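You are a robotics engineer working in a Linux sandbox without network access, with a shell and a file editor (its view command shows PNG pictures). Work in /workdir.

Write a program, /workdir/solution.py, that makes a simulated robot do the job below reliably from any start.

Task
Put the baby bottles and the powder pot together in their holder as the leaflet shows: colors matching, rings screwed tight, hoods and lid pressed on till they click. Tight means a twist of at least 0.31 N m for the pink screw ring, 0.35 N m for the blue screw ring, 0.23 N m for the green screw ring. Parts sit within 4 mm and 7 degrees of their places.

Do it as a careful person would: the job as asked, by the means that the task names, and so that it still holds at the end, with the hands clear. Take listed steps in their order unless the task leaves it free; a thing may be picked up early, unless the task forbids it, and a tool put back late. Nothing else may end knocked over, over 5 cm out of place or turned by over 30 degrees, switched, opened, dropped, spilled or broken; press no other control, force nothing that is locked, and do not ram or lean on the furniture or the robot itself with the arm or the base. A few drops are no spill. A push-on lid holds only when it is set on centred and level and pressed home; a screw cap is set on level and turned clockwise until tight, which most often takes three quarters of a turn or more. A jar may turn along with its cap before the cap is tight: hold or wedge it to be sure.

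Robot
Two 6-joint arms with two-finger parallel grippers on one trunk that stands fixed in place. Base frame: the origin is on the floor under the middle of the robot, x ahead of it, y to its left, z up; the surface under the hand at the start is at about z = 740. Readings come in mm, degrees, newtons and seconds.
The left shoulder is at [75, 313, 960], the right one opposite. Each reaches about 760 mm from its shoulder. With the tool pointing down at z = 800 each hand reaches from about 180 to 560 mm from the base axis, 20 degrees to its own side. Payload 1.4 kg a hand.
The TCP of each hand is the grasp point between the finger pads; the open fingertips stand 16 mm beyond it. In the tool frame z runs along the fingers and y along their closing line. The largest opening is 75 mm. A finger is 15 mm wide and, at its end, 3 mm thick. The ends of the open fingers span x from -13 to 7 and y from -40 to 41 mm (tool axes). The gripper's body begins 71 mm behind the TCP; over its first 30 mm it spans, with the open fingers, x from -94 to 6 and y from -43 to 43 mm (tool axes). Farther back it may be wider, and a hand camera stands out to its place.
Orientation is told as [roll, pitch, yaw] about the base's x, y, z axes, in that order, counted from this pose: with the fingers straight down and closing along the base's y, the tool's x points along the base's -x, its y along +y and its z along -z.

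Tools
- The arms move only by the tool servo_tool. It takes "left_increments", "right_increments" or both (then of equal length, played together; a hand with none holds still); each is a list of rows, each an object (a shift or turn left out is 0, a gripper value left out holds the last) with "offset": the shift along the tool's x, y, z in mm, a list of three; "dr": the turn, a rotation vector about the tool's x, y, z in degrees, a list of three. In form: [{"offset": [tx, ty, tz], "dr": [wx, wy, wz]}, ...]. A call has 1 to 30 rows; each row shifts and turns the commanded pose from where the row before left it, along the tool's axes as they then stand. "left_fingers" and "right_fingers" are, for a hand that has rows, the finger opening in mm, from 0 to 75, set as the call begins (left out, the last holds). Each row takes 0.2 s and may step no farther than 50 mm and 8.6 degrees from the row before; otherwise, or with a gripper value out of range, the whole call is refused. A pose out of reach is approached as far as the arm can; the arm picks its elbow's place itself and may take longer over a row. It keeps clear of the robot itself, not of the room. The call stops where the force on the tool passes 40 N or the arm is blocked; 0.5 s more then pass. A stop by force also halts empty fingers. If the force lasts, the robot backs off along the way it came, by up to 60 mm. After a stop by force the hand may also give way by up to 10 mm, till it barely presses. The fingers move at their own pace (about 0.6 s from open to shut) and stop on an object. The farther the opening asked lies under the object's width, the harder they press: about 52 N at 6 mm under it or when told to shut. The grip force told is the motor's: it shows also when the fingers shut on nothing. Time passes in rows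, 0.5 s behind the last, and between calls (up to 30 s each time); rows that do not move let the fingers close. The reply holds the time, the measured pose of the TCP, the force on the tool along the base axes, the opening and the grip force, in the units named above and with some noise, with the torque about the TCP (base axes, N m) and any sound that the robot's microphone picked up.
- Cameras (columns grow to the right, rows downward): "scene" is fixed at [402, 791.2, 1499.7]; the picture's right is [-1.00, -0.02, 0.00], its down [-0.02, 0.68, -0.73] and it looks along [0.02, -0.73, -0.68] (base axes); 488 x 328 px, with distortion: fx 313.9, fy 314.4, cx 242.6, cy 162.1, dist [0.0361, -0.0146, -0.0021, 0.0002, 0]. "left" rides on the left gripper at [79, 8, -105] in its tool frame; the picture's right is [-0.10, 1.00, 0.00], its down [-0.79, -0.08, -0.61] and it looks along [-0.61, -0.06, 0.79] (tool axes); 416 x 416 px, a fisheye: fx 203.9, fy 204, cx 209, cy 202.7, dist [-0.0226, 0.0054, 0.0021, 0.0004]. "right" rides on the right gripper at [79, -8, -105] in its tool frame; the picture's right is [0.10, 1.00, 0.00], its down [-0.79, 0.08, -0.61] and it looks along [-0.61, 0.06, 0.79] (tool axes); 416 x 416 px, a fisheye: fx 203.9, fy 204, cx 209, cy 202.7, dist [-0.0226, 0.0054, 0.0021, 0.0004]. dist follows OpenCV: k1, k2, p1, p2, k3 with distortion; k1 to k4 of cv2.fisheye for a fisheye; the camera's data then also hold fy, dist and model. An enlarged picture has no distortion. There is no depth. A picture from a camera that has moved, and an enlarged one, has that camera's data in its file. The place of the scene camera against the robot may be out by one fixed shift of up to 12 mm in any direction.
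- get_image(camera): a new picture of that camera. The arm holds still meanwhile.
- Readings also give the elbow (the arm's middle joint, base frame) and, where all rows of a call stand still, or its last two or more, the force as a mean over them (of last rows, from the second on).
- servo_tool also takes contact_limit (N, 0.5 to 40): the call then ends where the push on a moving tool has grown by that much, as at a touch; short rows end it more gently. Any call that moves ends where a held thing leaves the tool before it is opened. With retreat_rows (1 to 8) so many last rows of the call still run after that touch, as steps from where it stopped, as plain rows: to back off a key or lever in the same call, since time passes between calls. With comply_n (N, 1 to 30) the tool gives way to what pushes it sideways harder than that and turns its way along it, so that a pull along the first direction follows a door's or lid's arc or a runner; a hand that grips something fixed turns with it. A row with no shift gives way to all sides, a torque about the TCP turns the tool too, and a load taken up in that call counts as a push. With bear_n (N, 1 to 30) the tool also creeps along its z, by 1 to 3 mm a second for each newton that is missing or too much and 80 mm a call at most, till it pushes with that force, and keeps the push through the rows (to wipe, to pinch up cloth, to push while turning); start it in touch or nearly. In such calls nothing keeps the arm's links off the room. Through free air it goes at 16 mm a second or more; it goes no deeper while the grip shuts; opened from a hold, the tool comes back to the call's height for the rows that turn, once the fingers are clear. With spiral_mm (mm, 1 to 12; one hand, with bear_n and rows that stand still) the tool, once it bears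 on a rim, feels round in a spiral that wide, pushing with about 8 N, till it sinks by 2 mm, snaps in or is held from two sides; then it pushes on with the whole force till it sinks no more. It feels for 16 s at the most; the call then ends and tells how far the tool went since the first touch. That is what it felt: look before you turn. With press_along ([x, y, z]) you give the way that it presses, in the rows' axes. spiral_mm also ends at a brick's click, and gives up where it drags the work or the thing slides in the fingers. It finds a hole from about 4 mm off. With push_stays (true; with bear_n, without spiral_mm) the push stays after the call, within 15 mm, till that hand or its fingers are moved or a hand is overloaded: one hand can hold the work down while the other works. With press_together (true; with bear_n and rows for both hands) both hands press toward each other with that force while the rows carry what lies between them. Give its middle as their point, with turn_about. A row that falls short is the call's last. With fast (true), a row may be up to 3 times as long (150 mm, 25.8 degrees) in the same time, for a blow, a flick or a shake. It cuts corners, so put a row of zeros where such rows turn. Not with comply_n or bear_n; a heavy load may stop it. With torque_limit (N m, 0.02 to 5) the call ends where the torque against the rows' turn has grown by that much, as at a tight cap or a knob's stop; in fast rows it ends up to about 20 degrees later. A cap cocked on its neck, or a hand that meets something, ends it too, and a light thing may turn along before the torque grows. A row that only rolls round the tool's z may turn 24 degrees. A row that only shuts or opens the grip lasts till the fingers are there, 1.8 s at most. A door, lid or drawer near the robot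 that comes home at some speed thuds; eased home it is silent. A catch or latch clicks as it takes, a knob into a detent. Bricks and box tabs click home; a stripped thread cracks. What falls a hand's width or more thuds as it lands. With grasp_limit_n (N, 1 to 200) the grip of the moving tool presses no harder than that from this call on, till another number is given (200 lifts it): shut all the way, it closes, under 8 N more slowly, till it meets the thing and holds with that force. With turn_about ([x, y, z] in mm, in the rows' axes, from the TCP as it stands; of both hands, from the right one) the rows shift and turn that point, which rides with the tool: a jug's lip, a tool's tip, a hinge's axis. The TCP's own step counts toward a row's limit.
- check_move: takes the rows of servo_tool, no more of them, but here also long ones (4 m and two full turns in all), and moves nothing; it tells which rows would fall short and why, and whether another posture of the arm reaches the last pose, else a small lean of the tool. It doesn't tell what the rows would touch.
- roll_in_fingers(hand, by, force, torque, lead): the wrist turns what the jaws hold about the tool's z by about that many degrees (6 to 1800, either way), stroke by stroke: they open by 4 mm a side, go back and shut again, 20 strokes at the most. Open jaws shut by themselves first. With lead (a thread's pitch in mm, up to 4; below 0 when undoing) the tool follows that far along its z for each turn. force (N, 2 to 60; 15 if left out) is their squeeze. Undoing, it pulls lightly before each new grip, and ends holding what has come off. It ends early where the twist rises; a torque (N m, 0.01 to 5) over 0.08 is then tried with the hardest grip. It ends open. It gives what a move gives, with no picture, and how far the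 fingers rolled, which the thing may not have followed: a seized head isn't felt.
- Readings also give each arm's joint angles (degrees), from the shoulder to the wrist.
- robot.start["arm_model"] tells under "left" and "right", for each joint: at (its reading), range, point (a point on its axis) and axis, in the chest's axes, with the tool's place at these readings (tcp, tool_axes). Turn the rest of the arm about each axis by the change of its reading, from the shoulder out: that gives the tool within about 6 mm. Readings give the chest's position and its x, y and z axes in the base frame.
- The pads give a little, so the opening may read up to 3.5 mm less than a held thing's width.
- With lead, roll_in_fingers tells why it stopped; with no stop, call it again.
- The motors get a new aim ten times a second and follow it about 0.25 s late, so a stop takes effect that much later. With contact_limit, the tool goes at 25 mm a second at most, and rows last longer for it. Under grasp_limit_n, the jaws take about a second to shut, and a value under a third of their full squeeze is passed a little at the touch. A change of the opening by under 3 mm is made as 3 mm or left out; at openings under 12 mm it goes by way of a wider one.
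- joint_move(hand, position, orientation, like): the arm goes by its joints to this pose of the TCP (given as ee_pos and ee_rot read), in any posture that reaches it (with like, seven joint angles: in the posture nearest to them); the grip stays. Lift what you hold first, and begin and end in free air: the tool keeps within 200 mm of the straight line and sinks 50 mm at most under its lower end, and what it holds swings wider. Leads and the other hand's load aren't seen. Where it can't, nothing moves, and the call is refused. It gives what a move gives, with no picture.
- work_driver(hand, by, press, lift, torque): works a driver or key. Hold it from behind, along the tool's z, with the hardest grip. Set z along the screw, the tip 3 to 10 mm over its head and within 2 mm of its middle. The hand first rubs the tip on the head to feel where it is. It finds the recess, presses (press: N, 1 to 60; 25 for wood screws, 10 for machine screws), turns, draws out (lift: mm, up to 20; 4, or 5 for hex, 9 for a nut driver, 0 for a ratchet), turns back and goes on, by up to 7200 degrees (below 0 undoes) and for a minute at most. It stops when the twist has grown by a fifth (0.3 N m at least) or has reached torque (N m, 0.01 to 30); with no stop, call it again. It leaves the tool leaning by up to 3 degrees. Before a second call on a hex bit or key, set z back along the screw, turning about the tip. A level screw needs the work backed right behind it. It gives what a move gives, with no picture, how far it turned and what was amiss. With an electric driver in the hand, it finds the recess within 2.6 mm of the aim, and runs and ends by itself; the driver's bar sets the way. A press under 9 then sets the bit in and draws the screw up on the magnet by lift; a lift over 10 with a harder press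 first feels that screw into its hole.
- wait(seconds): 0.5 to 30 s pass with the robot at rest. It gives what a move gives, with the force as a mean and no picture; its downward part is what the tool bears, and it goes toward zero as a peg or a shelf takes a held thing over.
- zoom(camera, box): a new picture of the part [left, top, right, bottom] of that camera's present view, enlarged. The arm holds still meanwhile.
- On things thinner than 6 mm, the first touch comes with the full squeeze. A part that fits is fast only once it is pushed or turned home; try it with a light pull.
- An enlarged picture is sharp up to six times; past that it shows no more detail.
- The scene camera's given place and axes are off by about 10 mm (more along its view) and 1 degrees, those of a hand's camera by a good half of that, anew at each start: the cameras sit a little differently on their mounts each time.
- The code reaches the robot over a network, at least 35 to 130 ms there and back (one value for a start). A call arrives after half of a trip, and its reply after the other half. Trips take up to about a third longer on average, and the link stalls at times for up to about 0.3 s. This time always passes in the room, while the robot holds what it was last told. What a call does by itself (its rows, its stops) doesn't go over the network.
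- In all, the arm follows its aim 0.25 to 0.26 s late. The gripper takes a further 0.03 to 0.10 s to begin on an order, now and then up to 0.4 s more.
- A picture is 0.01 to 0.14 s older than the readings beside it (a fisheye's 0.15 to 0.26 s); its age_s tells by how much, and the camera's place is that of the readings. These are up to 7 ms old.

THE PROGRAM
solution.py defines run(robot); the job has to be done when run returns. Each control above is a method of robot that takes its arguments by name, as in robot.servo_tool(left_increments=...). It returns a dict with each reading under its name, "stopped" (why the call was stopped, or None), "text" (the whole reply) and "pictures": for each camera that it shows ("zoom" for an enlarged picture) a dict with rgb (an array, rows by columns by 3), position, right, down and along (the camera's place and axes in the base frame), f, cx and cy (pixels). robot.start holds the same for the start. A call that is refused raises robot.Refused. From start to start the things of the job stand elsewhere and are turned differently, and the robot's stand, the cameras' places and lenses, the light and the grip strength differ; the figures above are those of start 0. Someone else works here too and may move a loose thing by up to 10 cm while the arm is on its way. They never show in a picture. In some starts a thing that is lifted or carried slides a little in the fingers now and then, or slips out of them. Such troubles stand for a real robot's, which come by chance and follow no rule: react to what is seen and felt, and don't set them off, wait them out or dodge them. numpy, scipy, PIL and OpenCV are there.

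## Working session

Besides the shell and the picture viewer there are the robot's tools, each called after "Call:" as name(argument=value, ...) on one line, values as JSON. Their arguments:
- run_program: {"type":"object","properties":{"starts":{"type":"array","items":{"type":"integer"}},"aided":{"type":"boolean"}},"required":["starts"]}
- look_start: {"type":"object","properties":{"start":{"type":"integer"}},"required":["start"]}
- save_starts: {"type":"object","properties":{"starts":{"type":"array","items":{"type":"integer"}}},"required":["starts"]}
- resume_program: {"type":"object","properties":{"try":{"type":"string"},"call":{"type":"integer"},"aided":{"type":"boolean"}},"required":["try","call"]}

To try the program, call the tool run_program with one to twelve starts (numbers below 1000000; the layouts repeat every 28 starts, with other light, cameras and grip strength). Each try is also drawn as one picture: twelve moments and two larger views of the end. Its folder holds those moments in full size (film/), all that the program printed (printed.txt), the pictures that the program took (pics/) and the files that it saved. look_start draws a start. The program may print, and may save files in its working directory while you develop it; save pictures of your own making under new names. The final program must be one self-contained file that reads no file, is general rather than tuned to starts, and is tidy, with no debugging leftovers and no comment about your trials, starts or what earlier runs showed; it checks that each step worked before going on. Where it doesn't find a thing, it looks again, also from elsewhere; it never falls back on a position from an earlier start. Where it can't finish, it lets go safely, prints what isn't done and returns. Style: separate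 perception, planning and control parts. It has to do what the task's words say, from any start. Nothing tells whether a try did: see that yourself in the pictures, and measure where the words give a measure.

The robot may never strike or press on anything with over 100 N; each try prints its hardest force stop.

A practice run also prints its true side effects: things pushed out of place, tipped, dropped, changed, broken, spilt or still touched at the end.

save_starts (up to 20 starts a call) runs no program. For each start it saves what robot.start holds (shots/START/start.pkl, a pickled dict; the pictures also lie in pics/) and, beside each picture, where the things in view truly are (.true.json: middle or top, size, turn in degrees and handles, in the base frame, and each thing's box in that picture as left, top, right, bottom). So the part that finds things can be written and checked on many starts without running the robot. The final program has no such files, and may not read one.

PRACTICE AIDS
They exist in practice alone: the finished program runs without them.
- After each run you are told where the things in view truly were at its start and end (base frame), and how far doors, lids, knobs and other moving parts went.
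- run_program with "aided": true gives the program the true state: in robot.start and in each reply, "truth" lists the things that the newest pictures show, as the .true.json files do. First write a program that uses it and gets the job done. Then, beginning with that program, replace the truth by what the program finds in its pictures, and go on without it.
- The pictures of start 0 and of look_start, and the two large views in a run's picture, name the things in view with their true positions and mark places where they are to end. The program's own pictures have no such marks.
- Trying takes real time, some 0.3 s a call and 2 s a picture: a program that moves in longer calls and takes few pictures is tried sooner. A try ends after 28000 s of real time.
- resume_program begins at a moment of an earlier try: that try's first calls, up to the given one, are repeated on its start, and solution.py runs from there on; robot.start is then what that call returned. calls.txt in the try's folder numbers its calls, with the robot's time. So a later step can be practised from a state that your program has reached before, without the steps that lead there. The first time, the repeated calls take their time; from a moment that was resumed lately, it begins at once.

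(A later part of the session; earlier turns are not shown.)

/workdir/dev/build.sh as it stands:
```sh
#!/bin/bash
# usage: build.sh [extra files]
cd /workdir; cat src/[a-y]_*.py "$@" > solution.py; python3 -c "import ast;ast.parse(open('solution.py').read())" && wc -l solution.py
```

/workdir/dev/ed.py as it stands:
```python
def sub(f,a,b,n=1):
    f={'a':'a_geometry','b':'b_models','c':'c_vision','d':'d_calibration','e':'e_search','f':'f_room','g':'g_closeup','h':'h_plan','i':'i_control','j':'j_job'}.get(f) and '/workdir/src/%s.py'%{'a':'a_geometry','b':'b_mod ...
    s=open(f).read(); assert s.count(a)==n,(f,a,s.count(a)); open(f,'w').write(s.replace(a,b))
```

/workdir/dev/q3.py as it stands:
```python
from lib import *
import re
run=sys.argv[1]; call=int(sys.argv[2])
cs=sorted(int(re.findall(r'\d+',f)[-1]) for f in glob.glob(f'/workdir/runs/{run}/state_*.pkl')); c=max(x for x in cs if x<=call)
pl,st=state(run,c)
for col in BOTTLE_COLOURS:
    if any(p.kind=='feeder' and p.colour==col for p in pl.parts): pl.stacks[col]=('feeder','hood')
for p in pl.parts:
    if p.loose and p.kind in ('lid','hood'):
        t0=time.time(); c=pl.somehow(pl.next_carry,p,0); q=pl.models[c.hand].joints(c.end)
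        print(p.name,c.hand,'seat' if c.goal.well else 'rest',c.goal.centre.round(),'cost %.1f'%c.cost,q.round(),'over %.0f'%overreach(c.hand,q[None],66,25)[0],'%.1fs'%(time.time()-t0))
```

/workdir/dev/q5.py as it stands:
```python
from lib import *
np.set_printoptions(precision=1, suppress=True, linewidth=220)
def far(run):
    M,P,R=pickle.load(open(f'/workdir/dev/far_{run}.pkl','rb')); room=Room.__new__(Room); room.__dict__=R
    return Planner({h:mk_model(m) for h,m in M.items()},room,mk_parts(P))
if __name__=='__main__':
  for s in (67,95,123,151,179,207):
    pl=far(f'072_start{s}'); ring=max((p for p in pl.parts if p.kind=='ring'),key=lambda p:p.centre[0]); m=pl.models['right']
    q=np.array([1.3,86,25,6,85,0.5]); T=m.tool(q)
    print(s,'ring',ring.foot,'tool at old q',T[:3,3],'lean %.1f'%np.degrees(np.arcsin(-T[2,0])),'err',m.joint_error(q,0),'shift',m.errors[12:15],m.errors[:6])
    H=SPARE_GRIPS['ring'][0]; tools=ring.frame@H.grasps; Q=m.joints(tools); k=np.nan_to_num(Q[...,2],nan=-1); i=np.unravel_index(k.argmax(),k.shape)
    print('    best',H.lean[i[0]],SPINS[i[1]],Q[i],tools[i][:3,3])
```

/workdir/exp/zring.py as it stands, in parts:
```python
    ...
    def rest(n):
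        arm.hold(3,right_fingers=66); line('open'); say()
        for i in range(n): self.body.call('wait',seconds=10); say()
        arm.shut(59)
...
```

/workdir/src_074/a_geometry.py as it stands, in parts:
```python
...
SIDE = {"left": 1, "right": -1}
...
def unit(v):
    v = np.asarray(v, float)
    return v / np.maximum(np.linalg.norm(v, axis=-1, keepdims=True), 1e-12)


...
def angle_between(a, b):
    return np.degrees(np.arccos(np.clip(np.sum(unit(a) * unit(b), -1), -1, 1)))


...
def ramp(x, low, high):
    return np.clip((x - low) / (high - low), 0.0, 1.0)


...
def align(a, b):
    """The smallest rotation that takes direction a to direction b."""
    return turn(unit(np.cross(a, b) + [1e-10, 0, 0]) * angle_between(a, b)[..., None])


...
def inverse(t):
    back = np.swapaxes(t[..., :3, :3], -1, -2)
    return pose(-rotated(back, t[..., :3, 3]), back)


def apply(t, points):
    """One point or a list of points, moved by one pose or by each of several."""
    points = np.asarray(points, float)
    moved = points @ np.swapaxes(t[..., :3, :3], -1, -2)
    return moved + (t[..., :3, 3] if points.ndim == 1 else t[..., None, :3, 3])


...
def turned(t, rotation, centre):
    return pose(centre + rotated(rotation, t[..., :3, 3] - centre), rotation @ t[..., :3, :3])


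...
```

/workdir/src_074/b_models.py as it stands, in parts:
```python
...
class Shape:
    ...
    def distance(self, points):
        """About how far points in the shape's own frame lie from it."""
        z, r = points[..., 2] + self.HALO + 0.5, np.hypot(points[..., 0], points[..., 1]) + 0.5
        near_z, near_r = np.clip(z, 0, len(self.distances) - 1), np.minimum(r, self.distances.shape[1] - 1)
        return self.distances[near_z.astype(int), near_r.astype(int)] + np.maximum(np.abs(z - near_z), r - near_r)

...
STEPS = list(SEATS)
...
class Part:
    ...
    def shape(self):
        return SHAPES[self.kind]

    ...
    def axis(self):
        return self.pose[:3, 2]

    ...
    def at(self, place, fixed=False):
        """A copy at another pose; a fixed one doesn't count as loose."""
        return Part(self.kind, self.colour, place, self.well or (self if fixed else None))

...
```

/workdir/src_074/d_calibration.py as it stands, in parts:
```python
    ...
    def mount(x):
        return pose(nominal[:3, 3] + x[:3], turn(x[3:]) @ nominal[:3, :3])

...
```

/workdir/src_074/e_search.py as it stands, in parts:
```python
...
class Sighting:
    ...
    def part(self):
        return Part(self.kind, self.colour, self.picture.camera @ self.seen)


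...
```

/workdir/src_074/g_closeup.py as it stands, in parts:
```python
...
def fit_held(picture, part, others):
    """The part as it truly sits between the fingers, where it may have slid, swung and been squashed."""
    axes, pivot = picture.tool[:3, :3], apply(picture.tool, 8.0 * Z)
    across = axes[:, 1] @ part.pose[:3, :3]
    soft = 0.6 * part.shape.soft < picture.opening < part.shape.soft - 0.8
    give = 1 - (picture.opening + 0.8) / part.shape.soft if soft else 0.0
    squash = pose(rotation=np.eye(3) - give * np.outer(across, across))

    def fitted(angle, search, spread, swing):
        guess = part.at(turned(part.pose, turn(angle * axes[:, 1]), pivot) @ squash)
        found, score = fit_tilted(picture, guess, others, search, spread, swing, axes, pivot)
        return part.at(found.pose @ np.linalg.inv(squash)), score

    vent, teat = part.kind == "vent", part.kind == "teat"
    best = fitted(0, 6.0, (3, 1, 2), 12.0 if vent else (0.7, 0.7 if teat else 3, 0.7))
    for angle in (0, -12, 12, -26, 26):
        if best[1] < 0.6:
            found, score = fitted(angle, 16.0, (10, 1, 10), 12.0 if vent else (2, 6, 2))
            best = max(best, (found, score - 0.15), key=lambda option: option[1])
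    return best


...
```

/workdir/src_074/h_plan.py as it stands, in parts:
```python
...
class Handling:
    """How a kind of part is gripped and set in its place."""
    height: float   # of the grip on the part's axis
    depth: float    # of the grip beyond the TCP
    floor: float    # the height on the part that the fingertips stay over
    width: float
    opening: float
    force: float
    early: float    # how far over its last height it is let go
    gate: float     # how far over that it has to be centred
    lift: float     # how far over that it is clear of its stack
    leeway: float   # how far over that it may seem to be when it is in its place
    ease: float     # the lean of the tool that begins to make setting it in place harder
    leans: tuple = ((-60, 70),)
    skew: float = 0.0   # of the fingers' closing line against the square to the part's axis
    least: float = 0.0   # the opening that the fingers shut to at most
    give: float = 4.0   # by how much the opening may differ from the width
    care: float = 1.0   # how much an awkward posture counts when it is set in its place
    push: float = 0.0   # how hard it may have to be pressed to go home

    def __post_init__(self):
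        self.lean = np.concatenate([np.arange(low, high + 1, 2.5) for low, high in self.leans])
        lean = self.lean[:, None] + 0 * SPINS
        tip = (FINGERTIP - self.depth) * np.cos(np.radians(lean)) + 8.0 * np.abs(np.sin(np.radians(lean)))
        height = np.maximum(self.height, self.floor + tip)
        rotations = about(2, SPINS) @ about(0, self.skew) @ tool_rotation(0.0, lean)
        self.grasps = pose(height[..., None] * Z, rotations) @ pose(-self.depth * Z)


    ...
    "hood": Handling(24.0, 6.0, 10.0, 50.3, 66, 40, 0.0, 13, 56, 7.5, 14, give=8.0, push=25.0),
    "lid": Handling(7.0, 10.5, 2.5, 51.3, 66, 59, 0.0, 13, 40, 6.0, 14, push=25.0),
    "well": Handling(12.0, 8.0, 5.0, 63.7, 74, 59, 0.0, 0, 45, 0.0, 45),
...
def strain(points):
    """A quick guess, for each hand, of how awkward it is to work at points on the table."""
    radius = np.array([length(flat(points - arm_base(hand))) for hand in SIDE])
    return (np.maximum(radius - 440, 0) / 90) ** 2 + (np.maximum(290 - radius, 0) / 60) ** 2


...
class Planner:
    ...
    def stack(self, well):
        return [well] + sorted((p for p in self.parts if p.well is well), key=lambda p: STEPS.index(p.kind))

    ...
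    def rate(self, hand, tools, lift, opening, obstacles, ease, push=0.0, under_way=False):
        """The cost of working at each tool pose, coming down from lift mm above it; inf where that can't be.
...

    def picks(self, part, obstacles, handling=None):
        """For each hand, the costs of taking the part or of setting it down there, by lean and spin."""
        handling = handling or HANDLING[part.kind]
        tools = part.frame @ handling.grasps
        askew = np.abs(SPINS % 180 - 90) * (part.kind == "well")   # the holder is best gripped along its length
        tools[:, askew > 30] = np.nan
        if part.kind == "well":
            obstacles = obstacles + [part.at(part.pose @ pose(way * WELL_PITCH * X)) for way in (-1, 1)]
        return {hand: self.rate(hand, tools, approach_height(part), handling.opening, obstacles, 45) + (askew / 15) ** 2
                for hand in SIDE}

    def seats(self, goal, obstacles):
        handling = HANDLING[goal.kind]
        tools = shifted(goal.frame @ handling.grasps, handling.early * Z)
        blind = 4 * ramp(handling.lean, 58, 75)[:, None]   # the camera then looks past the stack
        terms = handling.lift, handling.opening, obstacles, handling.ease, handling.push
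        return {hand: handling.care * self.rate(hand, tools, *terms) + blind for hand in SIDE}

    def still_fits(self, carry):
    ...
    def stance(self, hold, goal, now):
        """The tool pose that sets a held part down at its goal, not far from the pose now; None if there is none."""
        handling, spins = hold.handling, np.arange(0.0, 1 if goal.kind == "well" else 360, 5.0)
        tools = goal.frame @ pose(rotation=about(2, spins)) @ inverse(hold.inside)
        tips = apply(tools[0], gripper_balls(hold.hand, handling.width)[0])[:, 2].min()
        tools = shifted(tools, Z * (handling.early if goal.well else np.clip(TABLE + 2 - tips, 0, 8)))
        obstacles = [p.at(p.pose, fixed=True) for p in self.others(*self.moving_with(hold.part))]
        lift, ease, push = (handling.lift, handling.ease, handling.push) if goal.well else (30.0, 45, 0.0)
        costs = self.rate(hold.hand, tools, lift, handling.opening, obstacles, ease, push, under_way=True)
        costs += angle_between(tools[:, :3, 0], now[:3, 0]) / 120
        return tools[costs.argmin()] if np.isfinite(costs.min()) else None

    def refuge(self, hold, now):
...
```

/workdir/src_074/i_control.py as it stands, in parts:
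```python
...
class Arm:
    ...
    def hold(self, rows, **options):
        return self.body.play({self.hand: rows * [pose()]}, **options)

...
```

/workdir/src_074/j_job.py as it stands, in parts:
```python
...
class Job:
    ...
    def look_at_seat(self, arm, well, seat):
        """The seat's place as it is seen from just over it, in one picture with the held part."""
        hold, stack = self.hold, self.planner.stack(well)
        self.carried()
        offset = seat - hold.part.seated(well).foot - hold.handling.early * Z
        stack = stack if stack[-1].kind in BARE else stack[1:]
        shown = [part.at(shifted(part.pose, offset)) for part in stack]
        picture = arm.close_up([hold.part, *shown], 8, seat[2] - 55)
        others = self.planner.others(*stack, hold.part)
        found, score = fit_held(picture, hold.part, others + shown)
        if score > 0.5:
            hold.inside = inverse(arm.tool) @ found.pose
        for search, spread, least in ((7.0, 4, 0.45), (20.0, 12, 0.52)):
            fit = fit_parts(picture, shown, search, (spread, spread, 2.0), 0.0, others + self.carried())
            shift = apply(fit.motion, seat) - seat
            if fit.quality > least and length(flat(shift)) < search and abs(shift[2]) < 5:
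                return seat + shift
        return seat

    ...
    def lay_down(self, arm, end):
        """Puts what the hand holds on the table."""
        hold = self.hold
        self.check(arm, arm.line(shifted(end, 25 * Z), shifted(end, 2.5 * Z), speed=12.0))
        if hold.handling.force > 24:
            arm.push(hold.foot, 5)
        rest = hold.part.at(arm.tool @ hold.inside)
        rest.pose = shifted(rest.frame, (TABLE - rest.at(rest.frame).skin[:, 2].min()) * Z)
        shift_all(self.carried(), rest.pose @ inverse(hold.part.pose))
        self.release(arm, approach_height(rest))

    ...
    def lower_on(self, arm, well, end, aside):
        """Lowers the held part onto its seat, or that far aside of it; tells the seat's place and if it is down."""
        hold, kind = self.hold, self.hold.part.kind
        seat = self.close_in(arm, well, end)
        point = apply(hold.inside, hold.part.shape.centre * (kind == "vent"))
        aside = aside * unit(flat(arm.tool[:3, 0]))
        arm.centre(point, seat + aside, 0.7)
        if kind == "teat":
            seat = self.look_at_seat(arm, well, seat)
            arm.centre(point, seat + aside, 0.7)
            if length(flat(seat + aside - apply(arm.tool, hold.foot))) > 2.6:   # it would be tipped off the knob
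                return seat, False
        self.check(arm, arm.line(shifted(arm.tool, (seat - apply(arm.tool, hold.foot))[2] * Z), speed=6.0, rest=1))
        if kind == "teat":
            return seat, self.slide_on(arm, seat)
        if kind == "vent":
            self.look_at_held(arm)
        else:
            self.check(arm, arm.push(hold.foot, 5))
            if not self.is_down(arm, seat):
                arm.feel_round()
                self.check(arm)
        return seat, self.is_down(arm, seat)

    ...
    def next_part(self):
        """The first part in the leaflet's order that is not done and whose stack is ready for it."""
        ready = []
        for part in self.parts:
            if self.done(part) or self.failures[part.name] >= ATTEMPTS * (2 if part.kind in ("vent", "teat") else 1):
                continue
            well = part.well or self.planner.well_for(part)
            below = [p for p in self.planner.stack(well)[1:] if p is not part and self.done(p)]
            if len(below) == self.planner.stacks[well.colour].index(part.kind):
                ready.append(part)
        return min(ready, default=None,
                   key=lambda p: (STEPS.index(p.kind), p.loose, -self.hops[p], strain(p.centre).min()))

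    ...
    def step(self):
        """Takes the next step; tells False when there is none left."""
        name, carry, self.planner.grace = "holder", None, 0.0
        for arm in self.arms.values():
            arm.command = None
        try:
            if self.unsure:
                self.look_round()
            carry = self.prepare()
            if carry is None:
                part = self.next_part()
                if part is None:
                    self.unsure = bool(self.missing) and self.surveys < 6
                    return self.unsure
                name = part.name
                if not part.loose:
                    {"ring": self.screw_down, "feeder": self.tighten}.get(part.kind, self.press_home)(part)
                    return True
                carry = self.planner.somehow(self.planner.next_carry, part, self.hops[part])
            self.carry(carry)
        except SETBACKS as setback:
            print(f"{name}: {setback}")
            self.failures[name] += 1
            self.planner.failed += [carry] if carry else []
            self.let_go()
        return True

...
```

```bash
cd /workdir/dev; grep -n "def apply" -A8 ../src/a_geometry.py; grep -n "def align" -A8 ../src/a_geometry.py; cat > e1.py <<'E'
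from ed import sub
sub('g', '(found, score - 0.15)', '(found, score - 0.2)')
sub('h', '''    push: float = 0.0   # how hard it may have to be pressed to go home
''', '''    push: float = 0.0   # how hard it may have to be pressed to go home
    bias: float = 0.0   # how much nearer to the camera its seat lies than it looks
''')
sub('h', '''13, 40, 6.0, 14, push=25.0)''', '''13, 40, 6.0, 14, care=1.6, push=25.0, bias=1.3)''')
sub('h', '''    def picks(self, part''', '''    def blindness(self, hand, tools, obstacles):
        """For each tool pose, the cost of what stands in the camera's line of sight to the fingertips."""
        line = apply(tools, np.linspace(self.models[hand].mount[:3, 3], 40 * Z, 6)[:4])
        gaps = [part.shape.distance(apply(inverse(part.pose), line)).min(-1) for part in obstacles]
        return 2.5 * ramp(np.min(gaps, 0), 28, 4)

    def picks(self, part''')
sub('h', '''        return {hand: handling.care * self.rate(hand, tools, *terms) + blind for hand in SIDE}
''', '''        return {hand: handling.care * self.rate(hand, tools, *terms) + self.blindness(hand, tools, obstacles) + past
                for hand in SIDE}
''')
sub('h', '''        blind = 4 * ramp''', '''        past = 4 * ramp''')
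sub('h', '''        costs += angle_between(tools[:, :3, 0], now[:3, 0]) / 120
''', '''        costs += angle_between(tools[:, :3, 0], now[:3, 0]) / 120
        costs += self.blindness(hold.hand, tools, obstacles) if goal.well else 0
''')
sub('j', '''        rest = hold.part.at(arm.tool @ hold.inside)
''', '''        rest = hold.part.at(arm.tool @ hold.inside)
        if rest.kind != "vent" and rest.axis[2] > 0.87:   # it rights itself once it is let go
            rest.pose = turned(rest.pose, align(rest.axis, Z), rest.centre)
''')
sub('j', '''        for search, spread, least in ((7.0, 4, 0.45), (20.0, 12, 0.52)):
''', '''        faint = 0.14 * (stack[-1].kind == "pot")   # its edges hardly show
        for search, spread, least in ((7.0, 4, 0.45), (20.0, 12, 0.52)):
''')
sub('j', 'if fit.quality > least and', 'if fit.quality > least - faint and')
sub('j', 'aside = aside * unit(', 'aside = (aside + hold.handling.bias) * unit(')
sub('j', '''        return min(ready, default=None,
                   key=lambda p: (STEPS.index(p.kind), p.loose, -self.hops[p], strain(p.centre).min()))''',
'''        return min(ready, default=None, key=lambda p: (STEPS.index(p.kind), self.failures[p.name] // 2, p.loose,
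                                                       -self.hops[p], strain(p.centre).min()))''')
sub('j', '''            self.failures[name] += 1
''', '''            self.failures[name] += 1
            self.unsure |= carry is None and self.failures[name] // 1 == 2
''')
E
PYTHONPATH=. python3 e1.py; cat q9.py | head -50; ls far_*.pkl; ls ../runs/074_start184/state_* | tail -8 | tr '\n' ' '
```

```text
115:def apply(t, points):
116-    """One point or a list of points, moved by one pose or by each of several."""
117-    points = np.asarray(points, float)
118-    moved = points @ np.swapaxes(t[..., :3, :3], -1, -2)
119-    return moved + (t[..., :3, 3] if points.ndim == 1 else t[..., None, :3, 3])
120-
121-
122-def shifted(t, offset):
123-    return pose(t[..., :3, 3] + offset, t[..., :3, :3])
94:def align(a, b):
95-    """The smallest rotation that takes direction a to direction b."""
96-    return turn(unit(np.cross(a, b) + [1e-10, 0, 0]) * angle_between(a, b)[..., None])
97-
98-
99-def pose(position=(0.0, 0.0, 0.0), rotation=np.eye(3)):
100-    position, rotation = np.asarray(position, float), np.asarray(rotation, float)
101-    t = np.zeros(np.broadcast_shapes(position.shape[:-1], rotation.shape[:-2]) + (4, 4))
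102-    t[..., :3, :3], t[..., :3, 3], t[..., 3, 3] = rotation, position, 1.0
from q5 import *
import pl as PL
for run in sys.argv[1:]:
    PL.setup=lambda s: far(run)
    print(run,end=' '); PL.simulate(int(run.split('start')[1])%28,True)
far_060_start82.pkl
far_060_start84.pkl
far_060_start85.pkl
far_060_start90.pkl
far_060_start92.pkl
far_060_start99.pkl
far_061_start101.pkl
far_061_start102.pkl
far_061_start114.pkl
far_061_start93.pkl
far_061_start94.pkl
far_061_start97.pkl
far_061_start98.pkl
far_066_start103.pkl
far_066_start105.pkl
far_066_start107.pkl
far_066_start108.pkl
far_066_start109.pkl
far_066_start111.pkl
far_068_start115.pkl
far_068_start116.pkl
far_068_start117.pkl
far_068_start119.pkl
far_068_start124.pkl
far_068_start132.pkl
far_068_start156.pkl
far_072_start123.pkl
far_072_start151.pkl
far_072_start179.pkl
far_072_start207.pkl
far_072_start67.pkl
far_072_start95.pkl
../runs/074_start184/state_78.pkl ../runs/074_start184/state_808.pkl ../runs/074_start184/state_882.pkl ../runs/074_start184/state_899.pkl ../runs/074_start184/state_927.pkl ../runs/074_start184/state_951.pkl ../runs/074_start184/state_98.pkl ../runs/074_start184/state_981.pkl 
```

```bash
cd /workdir/dev; cat > e2.py <<'E'
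from ed import sub
sub('j', 'self.failures[name] // 1 == 2', 'int(self.failures[name]) == 2')
E
PYTHONPATH=. python3 e2.py; export OMP_NUM_THREADS=1; (timeout 500 python3 q9.py 068_start156 072_start67 066_start109 > /tmp/a.txt 2>&1 &) ; python3 q3.py 074_start184 808; for r in 144 134; do c=$(grep "take . Carry.* lid@" ../runs/074_start$r/log.txt | head -1 | sed -E 's/.*#([0-9]+).*/\1/'); python3 q3.py 074_start$r $c; done; timeout 400 python3 q9.py 061_start97 061_start102 | cut -c1-900; sleep 20; cut -c1-900 /tmp/a.txt
```

```text
yellow lid left rest [510. -16. 746.] cost 2.4 [37. 67. 51. 40. 91. -1.] over -166 4.6s
green hood right seat [397. -60. 893.] cost 0.4 [36. 37. 74. 62. 90. -4.] over -157 0.4s
pink hood left seat [344.  91. 893.] cost 0.5 [39. 23. 96. 51. 92.  1.] over -104 0.3s
blue hood left seat [370.  16. 893.] cost 0.5 [45. 38. 72. 60. 91. -3.] over -117 0.4s
yellow lid left seat [ 304. -140.  806.] cost 4.8 [ 61.  54.  59.  55.  72. -66.] over -2 5.7s
pink hood left seat [307. 100. 893.] cost 0.1 [ 41.  20. 100.  56.  89.   2.] over -85 0.5s
green hood left seat [305. -60. 893.] cost 0.3 [ 58.  42.  65.  64.  88. -10.] over -51 0.5s
blue hood left seat [306.  20. 893.] cost 0.1 [51. 30. 86. 58. 89.  2.] over -70 0.5s
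yellow lid left rest [440. -60. 746.] cost 2.4 [ 43.  50.  87.  11.  82. -13.] over -104 5.3s
green hood left seat [307. -41. 893.] cost 0.2 [56. 39. 71. 63. 90. -2.] over -59 0.4s
pink hood left seat [308. 119. 893.] cost 0.1 [ 38.  18. 103.  56.  90.  -0.] over -90 0.4s
blue hood left rest [484. 160. 770.] cost 3.7 [ 19.  36. 139. -55.  89.   1.] over -2 4.2s
061_start97 13 ok 23 carries 47s hL:gbottle(0,0|0)>375,380 hR:gwell(7,7|5)>361,-120 R:cpot(45,45|3)>485,-214 R:cpot(0,0|1) L:pbottle(0,0|0) L:gbottle(12,12|0) L:bbottle(12,12|0) R:tvent(26,-55|4) R:tvent(44,-37|3) R:tvent(45,-35|3) R:ateat(-2,-2|3) R:ateat(0,0|0) R:ateat(0,0|1) R:gring(2,2|0) [r 180@5] [lift r feeder 2|0] R:bring(5,5|0) [r 180@5] [lift r feeder 5|0] R:pring(47,47|3)>441,-368 R:pring(12,12|1) [l 180@5] [lift l feeder 0|0] L:ylid(10,10|4)>485,28 R:ylid(-2,-2|3) R:ghood(-2,-2|1) L:bhood(-2,-2|1) L:phood(37,37|2)>441,204 L:phood(0,0|0)
061_start102 18 ok 21 carries 67s hR:gwell(-2,-2|5)>433,-106 R:cpot(35,35|4) L:pbottle(2,2|0) R:gbottle(0,0|0) L:bbottle(12,12|0) R:tvent(-3,-4|3)>473,-235 R:tvent(51,-29|3) R:tvent(-35,45|3) R:tvent(14,14|4)>383,-213 R:tvent(-31,50|3) R:ateat(0,0|0) R:ateat(2,2|0) R:ateat(0,0|0) R:pring(0,0|0) [r 180@5] [lift r feeder 0|0] R:bring(0,0|0) [r 180@5] [lift r feeder 0|0] R:gring(2,2|0) [r 180@0] [lift r feeder 2|0] L:ylid(0,0|1)>406,28 R:ylid(5,5|1) R:ghood(5,5|0) L:phood(7,7|1) L:bhood(14,14|1)
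068_start156 16 ok 24 carries 68s hR:ghood(2,2|1)>421,-280 hR:pbottle(0,0|0)>333,-82 hR:gwell(12,12|5)>436,-74 L:cpot(32,32|4) L:pbottle(2,2|0) L:bbottle(0,0|0) L:gbottle(35,35|3) R:tvent(7,6|4)>355,-259 L:tvent(46,-35|3) R:tvent(43,-37|3) R:tvent(22,22|2) R:ateat(-2,-2|2) R:ateat(-2,-2|1) R:ateat(0,0|1) R:pring(12,12|1) [l 180@5] [lift l feeder 0|0] R:gring(32,32|2)>509,-368 R:gring(7,7|1) [r 180@5] [lift r feeder 7|0] R:bring*(55,55|5)>465,-456 R:bring(10,10|1) [l 180@5] [lift l feeder 5|0] L:ylid(14,14|2)>355,-148 R:ylid(2,2|1) R:ghood(10,10|1) L:bhood(7,7|0) L:phood(2,2|0)
numpy/linalg/_linalg.py:2431: RuntimeWarning: invalid value encountered in det
  r = _umath_linalg.det(a, signature=signature)
072_start67 Traceback (most recent call last):
  File "/workdir/dev/q9.py", line 5, in <module>
    print(run,end=' '); PL.simulate(int(run.split('start')[1])%28,True)
                        ~~~~~~~~~~~^^^^^^^^^^^^^^^^^^^^^^^^^^^^^^^^^^^^
  File "/workdir/dev/pl.py", line 40, in simulate
    log.append('?'+p.name); c=pl.somehow(pl.next_carry,p,hops); log.pop(); do(c,''); hops+=c.part is p
                                                                           ~~^^^^^^
  File "/workdir/dev/pl.py", line 18, in do
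    pl.route(c.hand,Q[c.hand],a,H.opening,pl.parts,np.zeros((0,3)))
    ~~~~~~~~^^^^^^^^^^^^^^^^^^^^^^^^^^^^^^^^^^^^^^^^^^^^^^^^^^^^^^^
  File "/workdir/src/h_plan.py", line 475, in route
    path = np.vstack([start, paced(hand, np.vstack([start, knots, goal]), 20.0)])
                             ~~~~~^^^^^^^^^^^^^^^^^^^^^^^^^^^^^^^^^^^^^^^^^^^^^
  File "/workdir/src/h_plan.py", line 155, in paced
    cost = np.maximum(length(steps[:, :3, 3]), 6.0 * length(turn_vector(steps[:, :3, :3])))
                                                            ~~~~~~~~~~~^^^^^^^^^^^^^^^^^^
  File "/workdir/src/a_geometry.py", line 91, in turn_vector
    return Rotation.from_matrix(matrix).as_rotvec(degrees=True)
           ~~~~~~~~~~~~~~~~~~~~^^^^^^^^
  File "scipy/spatial/transform/_rotation.pyx", line 1159, in scipy.spatial.transform._rotation.Rotation.from_matrix
    u, s, vh = gufunc(a, signature=signature)
               ~~~~~~^^^^^^^^^^^^^^^^^^^^^^^^
    raise LinAlgError("SVD did not converge")
numpy.linalg.LinAlgError: SVD did not converge
```

```bash
cd /workdir; sed -n 14,19p dev/pl.py | cut -c1-220; grep -n "def joint_room" -A4 src/a_geometry.py; dev/build.sh exp/z_log.py exp/zz.py; wc -l solution.py; free -m | head -2; df -h /workdir | tail -1
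```

```text
    def do(c,tag):
        p=c.part; H=c.handling; m=pl.models[c.hand]; T=p.frame@c.grasp; n[0]+=1
        load=pl.wells if p.kind=='well' else [p]
        a=m.joints(shifted(T,approach_height(p)*Z)); b=m.joints(shifted(c.end,(H.lift if c.goal.well else approach_height(c.goal))*Z))
        pl.route(c.hand,Q[c.hand],a,H.opening,pl.parts,np.zeros((0,3)))
        pl.route(c.hand,a,b,H.width,pl.others(*load),apply(inverse(T),np.vstack([x.skin for x in load]))); Q[c.hand]=b
188:def joint_room(q):
189-    """Degrees left to the nearest joint limit; negative where the pose is out of reach."""
190-    return np.nan_to_num(np.minimum(q - JOINT_MIN, JOINT_MAX - q).min(-1), nan=-99.0)
191-
192-
3098 solution.py
3098 solution.py
               total        used        free      shared  buff/cache   available
Mem:            3984         393        3195          13         636        3591
/dev/vda        252G  6.5G   75G   8% /
```

Call:
run_program(starts=[162,113,118,120,127,138,121,131], aided=true)

```text
start 162: the program ran to its end; ended at 1583 s after 904 calls; force stops 0; side effects: none; picture: runs/075_start162/film.png
truly, at the start (base frame, mm): bottle holder middle [484.0, -130.0, 757.0], turned -90.0 degrees; pink baby bottle middle [371.0, 84.0, 796.0], turned 84.0 degrees; vent tube middle [516.0, -335.0, 755.0], turned 148.0 degrees; rubber teat middle [475.0, -582.0, 758.0], turned -109.0 degrees; blue baby bottle middle [587.0, -181.0, 796.0], turned 116.0 degrees; vent tube middle [462.0, -481.0, 752.0], turned -137.0 degrees; rubber teat middle [328.0, -417.0, 758.0], turned -46.0 degrees; green baby bottle middle [440.0, 159.0, 796.0], turned 165.0 degrees; vent tube middle [614.0, -403.0, 752.0], turned 139.0 degrees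; rubber teat middle [308.0, -167.0, 758.0], turned 30.0 degrees; milk powder pot middle [587.0, -81.0, 770.0], turned 123.0 degrees; pink screw ring middle [386.0, -73.0, 751.0], turned -59.0 degrees; pink bottle hood middle [318.0, 356.0, 762.0], turned -135.0 degrees; blue screw ring middle [338.0, -289.0, 751.0], turned -172.0 degrees; blue bottle hood middle [752.0, 145.0, 762.0], turned 129.0 degrees; green screw ring middle [427.0, -349.0, 751.0], turned 117.0 degrees
truly, at the end (base frame, mm): bottle holder middle [305.0, 1.0, 757.0], turned -90.0 degrees; pink baby bottle middle [305.0, 121.0, 804.0], turned 173.0 degrees; blue baby bottle middle [306.0, 41.0, 804.0], turned -84.0 degrees; rubber teat middle [306.0, 42.0, 883.0], turned 105.0 degrees; green baby bottle middle [304.0, -39.0, 804.0], turned -94.0 degrees; milk powder pot middle [305.0, -118.0, 778.0], turned 148.0 degrees; pink screw ring middle [305.0, 121.0, 860.0], turned 148.0 degrees; pink bottle hood middle [305.0, 121.0, 885.0], turned -135.0 degrees; blue screw ring middle [306.0, 41.0, 860.0], turned 104.0 degrees; blue bottle hood middle [306.0, 41.0, 885.0], turned 140.0 degrees; green screw ring middle [304.0, -39.0, 860.0], turned -26.0 degrees; green bottle hood middle [304.0, -39.0, 885.0], turned -71.0 degrees; pot lid middle [305.0, -118.0, 807.0], turned -32.0 degrees; thumb nut middle [359.0, 500.0, 748.0], turned 180.0 degrees; thumb nut middle [359.0, 570.0, 748.0], turned 180.0 degrees; cross bar middle [429.0, 530.0, 750.0], turned -90.0 degrees
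truly, parts that move: cocoa spray button slides from 0 (shut) to 4 (open) mm: -0 at the start, -0 to -0 on the way, -0 at the end; cocoa spray collar turns from 0 (shut) to 35 (open) degrees: 0 at the start, 0 to 0 on the way, 0 at the end
All parts are in their places, tight and clicked.
time 1583 calls 904 cpu 186

start 113: the program ran to its end; ended at 1548 s after 882 calls; force stops 0; side effects: none; picture: runs/075_start113/film.png
truly, at the start (base frame, mm): bottle holder middle [484.0, -30.0, 757.0], turned -90.0 degrees; pink baby bottle middle [417.0, 215.0, 796.0], turned 59.0 degrees; vent tube middle [631.0, -349.0, 756.0], turned 135.0 degrees; rubber teat middle [376.0, -79.0, 758.0], turned 10.0 degrees; blue baby bottle middle [558.0, 289.0, 796.0], turned -125.0 degrees; vent tube middle [385.0, -349.0, 752.0], turned 47.0 degrees; rubber teat middle [453.0, -449.0, 758.0], turned 89.0 degrees; green baby bottle middle [601.0, -70.0, 796.0], turned -53.0 degrees; vent tube middle [604.0, -208.0, 752.0], turned 24.0 degrees; rubber teat middle [652.0, -276.0, 758.0], turned -88.0 degrees; milk powder pot middle [438.0, 354.0, 770.0], turned 147.0 degrees; pink screw ring middle [317.0, -151.0, 751.0], turned 71.0 degrees; pink bottle hood middle [507.0, 457.0, 762.0], turned 156.0 degrees; blue screw ring middle [615.0, -160.0, 751.0], turned -176.0 degrees; blue bottle hood middle [291.0, 431.0, 762.0], turned -160.0 degrees; green screw ring middle [283.0, -301.0, 751.0], turned -179.0 degrees
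truly, at the end (base frame, mm): bottle holder middle [313.0, -80.0, 757.0], turned -90.0 degrees; pink baby bottle middle [313.0, 39.0, 804.0], turned 142.0 degrees; blue baby bottle middle [313.0, -38.0, 804.0], turned -165.0 degrees; rubber teat middle [314.0, -121.0, 883.0], turned 119.0 degrees; green baby bottle middle [314.0, -120.0, 804.0], turned -22.0 degrees; milk powder pot middle [313.0, -199.0, 778.0], turned 76.0 degrees; pink screw ring middle [313.0, 39.0, 860.0], turned -79.0 degrees; pink bottle hood middle [313.0, 39.0, 885.0], turned 156.0 degrees; blue screw ring middle [313.0, -38.0, 860.0], turned -95.0 degrees; blue bottle hood middle [313.0, -38.0, 885.0], turned 117.0 degrees; green screw ring middle [314.0, -120.0, 860.0], turned -39.0 degrees; green bottle hood middle [314.0, -120.0, 885.0], turned -138.0 degrees; pot lid middle [313.0, -199.0, 807.0], turned 150.0 degrees; cocoa spray button middle [519.0, 550.0, 952.0], slid to -0.0 (shut 0.0, open 4.0); cocoa spray collar middle [519.0, 550.0, 937.0], turned to 0.0 degrees (shut 0.0, open 35.0); thumb nut middle [359.0, 600.0, 748.0], turned 180.0 degrees
truly, parts that move: cocoa spray button slides from 0 (shut) to 4 (open) mm: -0 at the start, -0 to -0 on the way, -0 at the end; cocoa spray collar turns from 0 (shut) to 35 (open) degrees: 0 at the start, 0 to 0 on the way, 0 at the end
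All parts are in their places, tight and clicked.
time 1548 calls 882 cpu 172

start 118: the program ran to its end; ended at 1439 s after 805 calls; force stops 0; side effects: none; picture: runs/075_start118/film.png
truly, at the start (base frame, mm): bottle holder middle [447.0, -66.0, 757.0], turned -95.0 degrees; pink baby bottle middle [536.0, 172.0, 796.0], turned -67.0 degrees; vent tube middle [626.0, 22.0, 756.0], turned -100.0 degrees; rubber teat middle [252.0, -262.0, 758.0], turned -54.0 degrees; blue baby bottle middle [335.0, 155.0, 796.0], turned -126.0 degrees; vent tube middle [549.0, -311.0, 757.0], turned -86.0 degrees; rubber teat middle [613.0, -381.0, 758.0], turned 157.0 degrees; green baby bottle middle [330.0, -26.0, 796.0], turned 18.0 degrees; vent tube middle [399.0, -271.0, 752.0], turned 120.0 degrees; rubber teat middle [314.0, -322.0, 758.0], turned -92.0 degrees; milk powder pot middle [340.0, 67.0, 770.0], turned -96.0 degrees; pink screw ring middle [569.0, -194.0, 751.0], turned 91.0 degrees; pink bottle hood middle [346.0, 497.0, 762.0], turned -4.0 degrees; blue screw ring middle [387.0, -404.0, 751.0], turned -79.0 degrees; blue bottle hood middle [370.0, 294.0, 762.0], turned -119.0 degrees; green screw ring middle [270.0, -168.0, 751.0], turned 48.0 degrees
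truly, at the end (base frame, mm): bottle holder middle [357.0, -41.0, 757.0], turned -30.0 degrees; pink baby bottle middle [253.0, 21.0, 804.0], turned -26.0 degrees; rubber teat middle [390.0, -61.0, 883.0], turned 50.0 degrees; blue baby bottle middle [323.0, -21.0, 804.0], turned -77.0 degrees; green baby bottle middle [391.0, -60.0, 804.0], turned 123.0 degrees; milk powder pot middle [461.0, -101.0, 778.0], turned -96.0 degrees; pink screw ring middle [253.0, 21.0, 860.0], turned -59.0 degrees; pink bottle hood middle [253.0, 21.0, 885.0], turned -38.0 degrees; blue screw ring middle [323.0, -21.0, 860.0], turned 82.0 degrees; blue bottle hood middle [323.0, -21.0, 885.0], turned -97.0 degrees; green screw ring middle [391.0, -60.0, 860.0], turned -89.0 degrees; green bottle hood middle [391.0, -60.0, 885.0], turned -167.0 degrees; pot lid middle [461.0, -101.0, 807.0], turned -116.0 degrees; cocoa spray button middle [469.0, 550.0, 952.0], slid to -0.0 (shut 0.0, open 4.0); cocoa spray collar middle [469.0, 550.0, 937.0], turned to 0.0 degrees (shut 0.0, open 35.0); thumb nut middle [309.0, 600.0, 748.0], turned 180.0 degrees
truly, parts that move: cocoa spray button slides from 0 (shut) to 4 (open) mm: -0 at the start, -0 to -0 on the way, -0 at the end; cocoa spray collar turns from 0 (shut) to 35 (open) degrees: 0 at the start, 0 to 0 on the way, 0 at the end
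All parts are in their places, tight and clicked.
time 1439 calls 805 cpu 171

start 120: the program ran to its end; ended at 1377 s after 799 calls; force stops 0; side effects: none; picture: runs/075_start120/film.png
truly, at the start (base frame, mm): bottle holder middle [410.0, -128.0, 757.0], turned -88.0 degrees; pink baby bottle middle [434.0, 183.0, 796.0], turned 178.0 degrees; vent tube middle [469.0, -521.0, 756.0], turned -96.0 degrees; rubber teat middle [320.0, -58.0, 758.0], turned -122.0 degrees; blue baby bottle middle [537.0, 233.0, 796.0], turned -177.0 degrees; vent tube middle [230.0, -509.0, 752.0], turned 8.0 degrees; rubber teat middle [234.0, -235.0, 758.0], turned -69.0 degrees; green baby bottle middle [521.0, -50.0, 796.0], turned -141.0 degrees; vent tube middle [356.0, -355.0, 752.0], turned 36.0 degrees; rubber teat middle [316.0, -495.0, 758.0], turned 90.0 degrees; milk powder pot middle [581.0, 99.0, 770.0], turned 103.0 degrees; pink screw ring middle [306.0, -151.0, 751.0], turned -19.0 degrees; pink bottle hood middle [420.0, 97.0, 762.0], turned -115.0 degrees; blue screw ring middle [310.0, -242.0, 751.0], turned -157.0 degrees; blue bottle hood middle [294.0, 125.0, 762.0], turned -166.0 degrees; green screw ring middle [267.0, -391.0, 751.0], turned -53.0 degrees
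truly, at the end (base frame, mm): bottle holder middle [410.0, -129.0, 757.0], turned -88.0 degrees; pink baby bottle middle [405.0, -8.0, 804.0], turned 173.0 degrees; blue baby bottle middle [409.0, -89.0, 804.0], turned -154.0 degrees; green baby bottle middle [412.0, -170.0, 804.0], turned -82.0 degrees; rubber teat middle [411.0, -171.0, 883.0], turned 162.0 degrees; milk powder pot middle [415.0, -248.0, 778.0], turned 69.0 degrees; pink screw ring middle [405.0, -8.0, 860.0], turned 80.0 degrees; pink bottle hood middle [405.0, -8.0, 885.0], turned -121.0 degrees; blue screw ring middle [409.0, -89.0, 860.0], turned 1.0 degrees; blue bottle hood middle [409.0, -89.0, 885.0], turned -166.0 degrees; green screw ring middle [412.0, -170.0, 860.0], turned 131.0 degrees; green bottle hood middle [412.0, -170.0, 885.0], turned -25.0 degrees; pot lid middle [415.0, -248.0, 807.0], turned 125.0 degrees; cocoa spray button middle [469.0, 450.0, 952.0], slid to -0.0 (shut 0.0, open 4.0); cocoa spray collar middle [469.0, 450.0, 937.0], turned to 0.0 degrees (shut 0.0, open 35.0); thumb nut middle [309.0, 500.0, 748.0], turned 180.0 degrees
truly, parts that move: cocoa spray button slides from 0 (shut) to 4 (open) mm: -0 at the start, -0 to -0 on the way, -0 at the end; cocoa spray collar turns from 0 (shut) to 35 (open) degrees: 0 at the start, 0 to 0 on the way, 0 at the end
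All parts are in their places, tight and clicked.
time 1377 calls 799 cpu 182

start 127: the program ran to its end; ended at 1604 s after 884 calls; force stops 0; side effects: none; picture: runs/075_start127/film.png
truly, at the start (base frame, mm): bottle holder middle [508.0, -196.0, 757.0], turned 9.0 degrees; pink baby bottle middle [470.0, -67.0, 796.0], turned -86.0 degrees; vent tube middle [554.0, -77.0, 752.0], turned 86.0 degrees; rubber teat middle [382.0, -302.0, 758.0], turned 117.0 degrees; blue baby bottle middle [611.0, 6.0, 796.0], turned 97.0 degrees; vent tube middle [505.0, -623.0, 752.0], turned 132.0 degrees; rubber teat middle [628.0, -626.0, 758.0], turned 162.0 degrees; green baby bottle middle [529.0, 191.0, 796.0], turned 81.0 degrees; vent tube middle [398.0, -617.0, 752.0], turned -93.0 degrees; rubber teat middle [403.0, -386.0, 758.0], turned -29.0 degrees; milk powder pot middle [464.0, 19.0, 770.0], turned 24.0 degrees; pink screw ring middle [562.0, -321.0, 751.0], turned -161.0 degrees; pink bottle hood middle [369.0, 79.0, 762.0], turned 145.0 degrees; blue screw ring middle [478.0, -506.0, 751.0], turned 4.0 degrees; blue bottle hood middle [735.0, 74.0, 762.0], turned -4.0 degrees; green screw ring middle [372.0, -462.0, 751.0], turned 109.0 degrees
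truly, at the end (base frame, mm): bottle holder middle [358.0, -1.0, 757.0], turned 90.0 degrees; pink baby bottle middle [359.0, -121.0, 804.0], turned -44.0 degrees; blue baby bottle middle [359.0, -42.0, 804.0], turned 98.0 degrees; green baby bottle middle [358.0, 38.0, 804.0], turned 84.0 degrees; rubber teat middle [358.0, -43.0, 883.0], turned -54.0 degrees; milk powder pot middle [360.0, 119.0, 778.0], turned 23.0 degrees; pink screw ring middle [359.0, -121.0, 860.0], turned -2.0 degrees; pink bottle hood middle [359.0, -121.0, 885.0], turned 146.0 degrees; blue screw ring middle [359.0, -42.0, 860.0], turned 91.0 degrees; blue bottle hood middle [359.0, -42.0, 885.0], turned -18.0 degrees; green screw ring middle [358.0, 38.0, 860.0], turned -115.0 degrees; green bottle hood middle [358.0, 38.0, 885.0], turned -133.0 degrees; pot lid middle [360.0, 119.0, 807.0], turned 171.0 degrees; thumb nut middle [409.0, 450.0, 748.0], turned 180.0 degrees; cocoa spray button middle [569.0, 400.0, 952.0], slid to -0.0 (shut 0.0, open 4.0); cocoa spray collar middle [569.0, 400.0, 937.0], turned to 0.0 degrees (shut 0.0, open 35.0)
truly, parts that move: cocoa spray button slides from 0 (shut) to 4 (open) mm: -0 at the start, -0 to -0 on the way, -0 at the end; cocoa spray collar turns from 0 (shut) to 35 (open) degrees: 0 at the start, 0 to 0 on the way, 0 at the end
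All parts are in their places, tight and clicked.
time 1604 calls 884 cpu 182

start 138: the program ran to its end; ended at 1626 s after 915 calls; force stops 0; side effects: none; picture: runs/075_start138/film.png
truly, at the start (base frame, mm): bottle holder middle [545.0, -78.0, 757.0], turned 7.0 degrees; pink baby bottle middle [655.0, 376.0, 796.0], turned -15.0 degrees; vent tube middle [621.0, -214.0, 756.0], turned 178.0 degrees; rubber teat middle [341.0, -65.0, 758.0], turned 24.0 degrees; blue baby bottle middle [480.0, 154.0, 796.0], turned -48.0 degrees; vent tube middle [499.0, -197.0, 752.0], turned -146.0 degrees; rubber teat middle [600.0, -428.0, 758.0], turned -121.0 degrees; green baby bottle middle [416.0, 402.0, 796.0], turned 17.0 degrees; vent tube middle [662.0, -337.0, 752.0], turned 150.0 degrees; rubber teat middle [365.0, -193.0, 758.0], turned 139.0 degrees; milk powder pot middle [658.0, 213.0, 770.0], turned 176.0 degrees; pink screw ring middle [331.0, 16.0, 751.0], turned 20.0 degrees; pink bottle hood middle [482.0, 276.0, 762.0], turned -71.0 degrees; blue screw ring middle [478.0, -358.0, 751.0], turned -30.0 degrees; blue bottle hood middle [460.0, 487.0, 762.0], turned -106.0 degrees; green screw ring middle [571.0, 112.0, 751.0], turned -89.0 degrees
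truly, at the end (base frame, mm): bottle holder middle [362.0, 63.0, 757.0], turned 90.0 degrees; pink baby bottle middle [363.0, -56.0, 804.0], turned 8.0 degrees; blue baby bottle middle [363.0, 24.0, 804.0], turned 128.0 degrees; green baby bottle middle [363.0, 103.0, 804.0], turned 93.0 degrees; rubber teat middle [363.0, 25.0, 883.0], turned -120.0 degrees; milk powder pot middle [363.0, 183.0, 778.0], turned 176.0 degrees; pink screw ring middle [363.0, -56.0, 860.0], turned 155.0 degrees; pink bottle hood middle [363.0, -56.0, 885.0], turned 4.0 degrees; blue screw ring middle [363.0, 24.0, 860.0], turned -104.0 degrees; blue bottle hood middle [363.0, 24.0, 885.0], turned -122.0 degrees; green screw ring middle [363.0, 103.0, 860.0], turned 97.0 degrees; green bottle hood middle [363.0, 103.0, 885.0], turned 55.0 degrees; pot lid middle [363.0, 183.0, 807.0], turned -73.0 degrees; thumb nut middle [409.0, 650.0, 748.0], turned -180.0 degrees; cocoa spray button middle [569.0, 600.0, 952.0], slid to -0.0 (shut 0.0, open 4.0); cocoa spray collar middle [569.0, 600.0, 937.0], turned to 0.0 degrees (shut 0.0, open 35.0)
truly, parts that move: cocoa spray button slides from 0 (shut) to 4 (open) mm: -0 at the start, -0 to -0 on the way, -0 at the end; cocoa spray collar turns from 0 (shut) to 35 (open) degrees: 0 at the start, 0 to 0 on the way, 0 at the end
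All parts are in their places, tight and clicked.
time 1626 calls 915 cpu 183

start 121: the program ran to its end; ended at 1458 s after 841 calls; force stops 0; side effects: none; picture: runs/075_start121/film.png
truly, at the start (base frame, mm): bottle holder middle [414.0, 205.0, 757.0], turned 0.0 degrees; pink baby bottle middle [359.0, 442.0, 796.0], turned -100.0 degrees; vent tube middle [502.0, -107.0, 800.0], turned -142.0 degrees; rubber teat middle [317.0, -171.0, 758.0], turned -104.0 degrees; blue baby bottle middle [551.0, 302.0, 796.0], turned 93.0 degrees; vent tube middle [229.0, 47.0, 752.0], turned -21.0 degrees; rubber teat middle [356.0, -1.0, 758.0], turned -106.0 degrees; green baby bottle middle [541.0, 598.0, 796.0], turned 64.0 degrees; vent tube middle [566.0, -245.0, 752.0], turned 154.0 degrees; rubber teat middle [417.0, 2.0, 758.0], turned -155.0 degrees; milk powder pot middle [550.0, 513.0, 770.0], turned 98.0 degrees; pink screw ring middle [340.0, 332.0, 751.0], turned 33.0 degrees; pink bottle hood middle [325.0, 554.0, 762.0], turned 9.0 degrees; blue screw ring middle [382.0, 92.0, 751.0], turned 96.0 degrees; blue bottle hood middle [376.0, 688.0, 762.0], turned 70.0 degrees; green screw ring middle [645.0, -104.0, 751.0], turned 106.0 degrees
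truly, at the end (base frame, mm): bottle holder middle [273.0, 42.0, 757.0], turned 80.0 degrees; pink baby bottle middle [253.0, -77.0, 804.0], turned -132.0 degrees; blue baby bottle middle [267.0, 2.0, 804.0], turned 70.0 degrees; rubber teat middle [266.0, 1.0, 883.0], turned -143.0 degrees; green baby bottle middle [280.0, 82.0, 804.0], turned 118.0 degrees; milk powder pot middle [295.0, 160.0, 778.0], turned 98.0 degrees; pink screw ring middle [253.0, -77.0, 860.0], turned 103.0 degrees; pink bottle hood middle [253.0, -77.0, 885.0], turned -54.0 degrees; blue screw ring middle [267.0, 2.0, 860.0], turned 172.0 degrees; blue bottle hood middle [267.0, 2.0, 885.0], turned 85.0 degrees; green screw ring middle [280.0, 82.0, 860.0], turned -24.0 degrees; green bottle hood middle [280.0, 82.0, 885.0], turned 179.0 degrees; pot lid middle [295.0, 160.0, 807.0], turned -162.0 degrees; cocoa spray button middle [469.0, 800.0, 952.0], slid to -0.0 (shut 0.0, open 4.0); cocoa spray collar middle [469.0, 800.0, 937.0], turned to 0.0 degrees (shut 0.0, open 35.0); cocoa spray middle [469.0, 800.0, 835.0], turned -90.0 degrees
truly, parts that move: cocoa spray button slides from 0 (shut) to 4 (open) mm: -0 at the start, -0 to -0 on the way, -0 at the end; cocoa spray collar turns from 0 (shut) to 35 (open) degrees: 0 at the start, 0 to 0 on the way, 0 at the end
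All parts are in their places, tight and clicked.
time 1458 calls 841 cpu 180

start 131: the program ran to its end; ended at 1553 s after 898 calls; force stops 0; side effects: none; picture: runs/075_start131/film.png
truly, at the start (base frame, mm): bottle holder middle [389.0, -85.0, 757.0], turned 174.0 degrees; pink baby bottle middle [377.0, 58.0, 796.0], turned 168.0 degrees; vent tube middle [532.0, 31.0, 752.0], turned 64.0 degrees; rubber teat middle [359.0, -431.0, 758.0], turned -23.0 degrees; blue baby bottle middle [332.0, 282.0, 796.0], turned -61.0 degrees; vent tube middle [554.0, -242.0, 756.0], turned 27.0 degrees; rubber teat middle [405.0, -231.0, 758.0], turned 179.0 degrees; green baby bottle middle [296.0, 57.0, 796.0], turned -22.0 degrees; vent tube middle [556.0, -362.0, 756.0], turned 115.0 degrees; rubber teat middle [231.0, -260.0, 758.0], turned 13.0 degrees; milk powder pot middle [440.0, 159.0, 770.0], turned -92.0 degrees; pink screw ring middle [323.0, -218.0, 751.0], turned 171.0 degrees; pink bottle hood middle [475.0, 232.0, 762.0], turned 11.0 degrees; blue screw ring middle [284.0, -342.0, 751.0], turned 4.0 degrees; blue bottle hood middle [279.0, 389.0, 762.0], turned -70.0 degrees; green screw ring middle [395.0, -321.0, 751.0], turned -156.0 degrees
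truly, at the end (base frame, mm): bottle holder middle [260.0, -24.0, 757.0], turned -90.0 degrees; pink baby bottle middle [260.0, 95.0, 804.0], turned -102.0 degrees; blue baby bottle middle [259.0, 14.0, 804.0], turned -87.0 degrees; green baby bottle middle [261.0, -64.0, 804.0], turned 136.0 degrees; rubber teat middle [259.0, 13.0, 883.0], turned -25.0 degrees; milk powder pot middle [259.0, -144.0, 778.0], turned -92.0 degrees; pink screw ring middle [260.0, 95.0, 860.0], turned 12.0 degrees; pink bottle hood middle [260.0, 95.0, 885.0], turned 11.0 degrees; blue screw ring middle [259.0, 14.0, 860.0], turned 86.0 degrees; blue bottle hood middle [259.0, 14.0, 885.0], turned -85.0 degrees; green screw ring middle [261.0, -64.0, 860.0], turned 109.0 degrees; green bottle hood middle [261.0, -64.0, 885.0], turned 75.0 degrees; pot lid middle [259.0, -144.0, 807.0], turned 43.0 degrees; cocoa spray button middle [469.0, 550.0, 952.0], slid to -0.0 (shut 0.0, open 4.0); cocoa spray collar middle [469.0, 550.0, 937.0], turned to 0.0 degrees (shut 0.0, open 35.0); thumb nut middle [309.0, 600.0, 748.0], turned -180.0 degrees
truly, parts that move: cocoa spray button slides from 0 (shut) to 4 (open) mm: -0 at the start, -0 to -0 on the way, -0 at the end; cocoa spray collar turns from 0 (shut) to 35 (open) degrees: 0 at the start, 0 to 0 on the way, 0 at the end
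All parts are in their places, tight and clicked.
time 1552 calls 898 cpu 201
```

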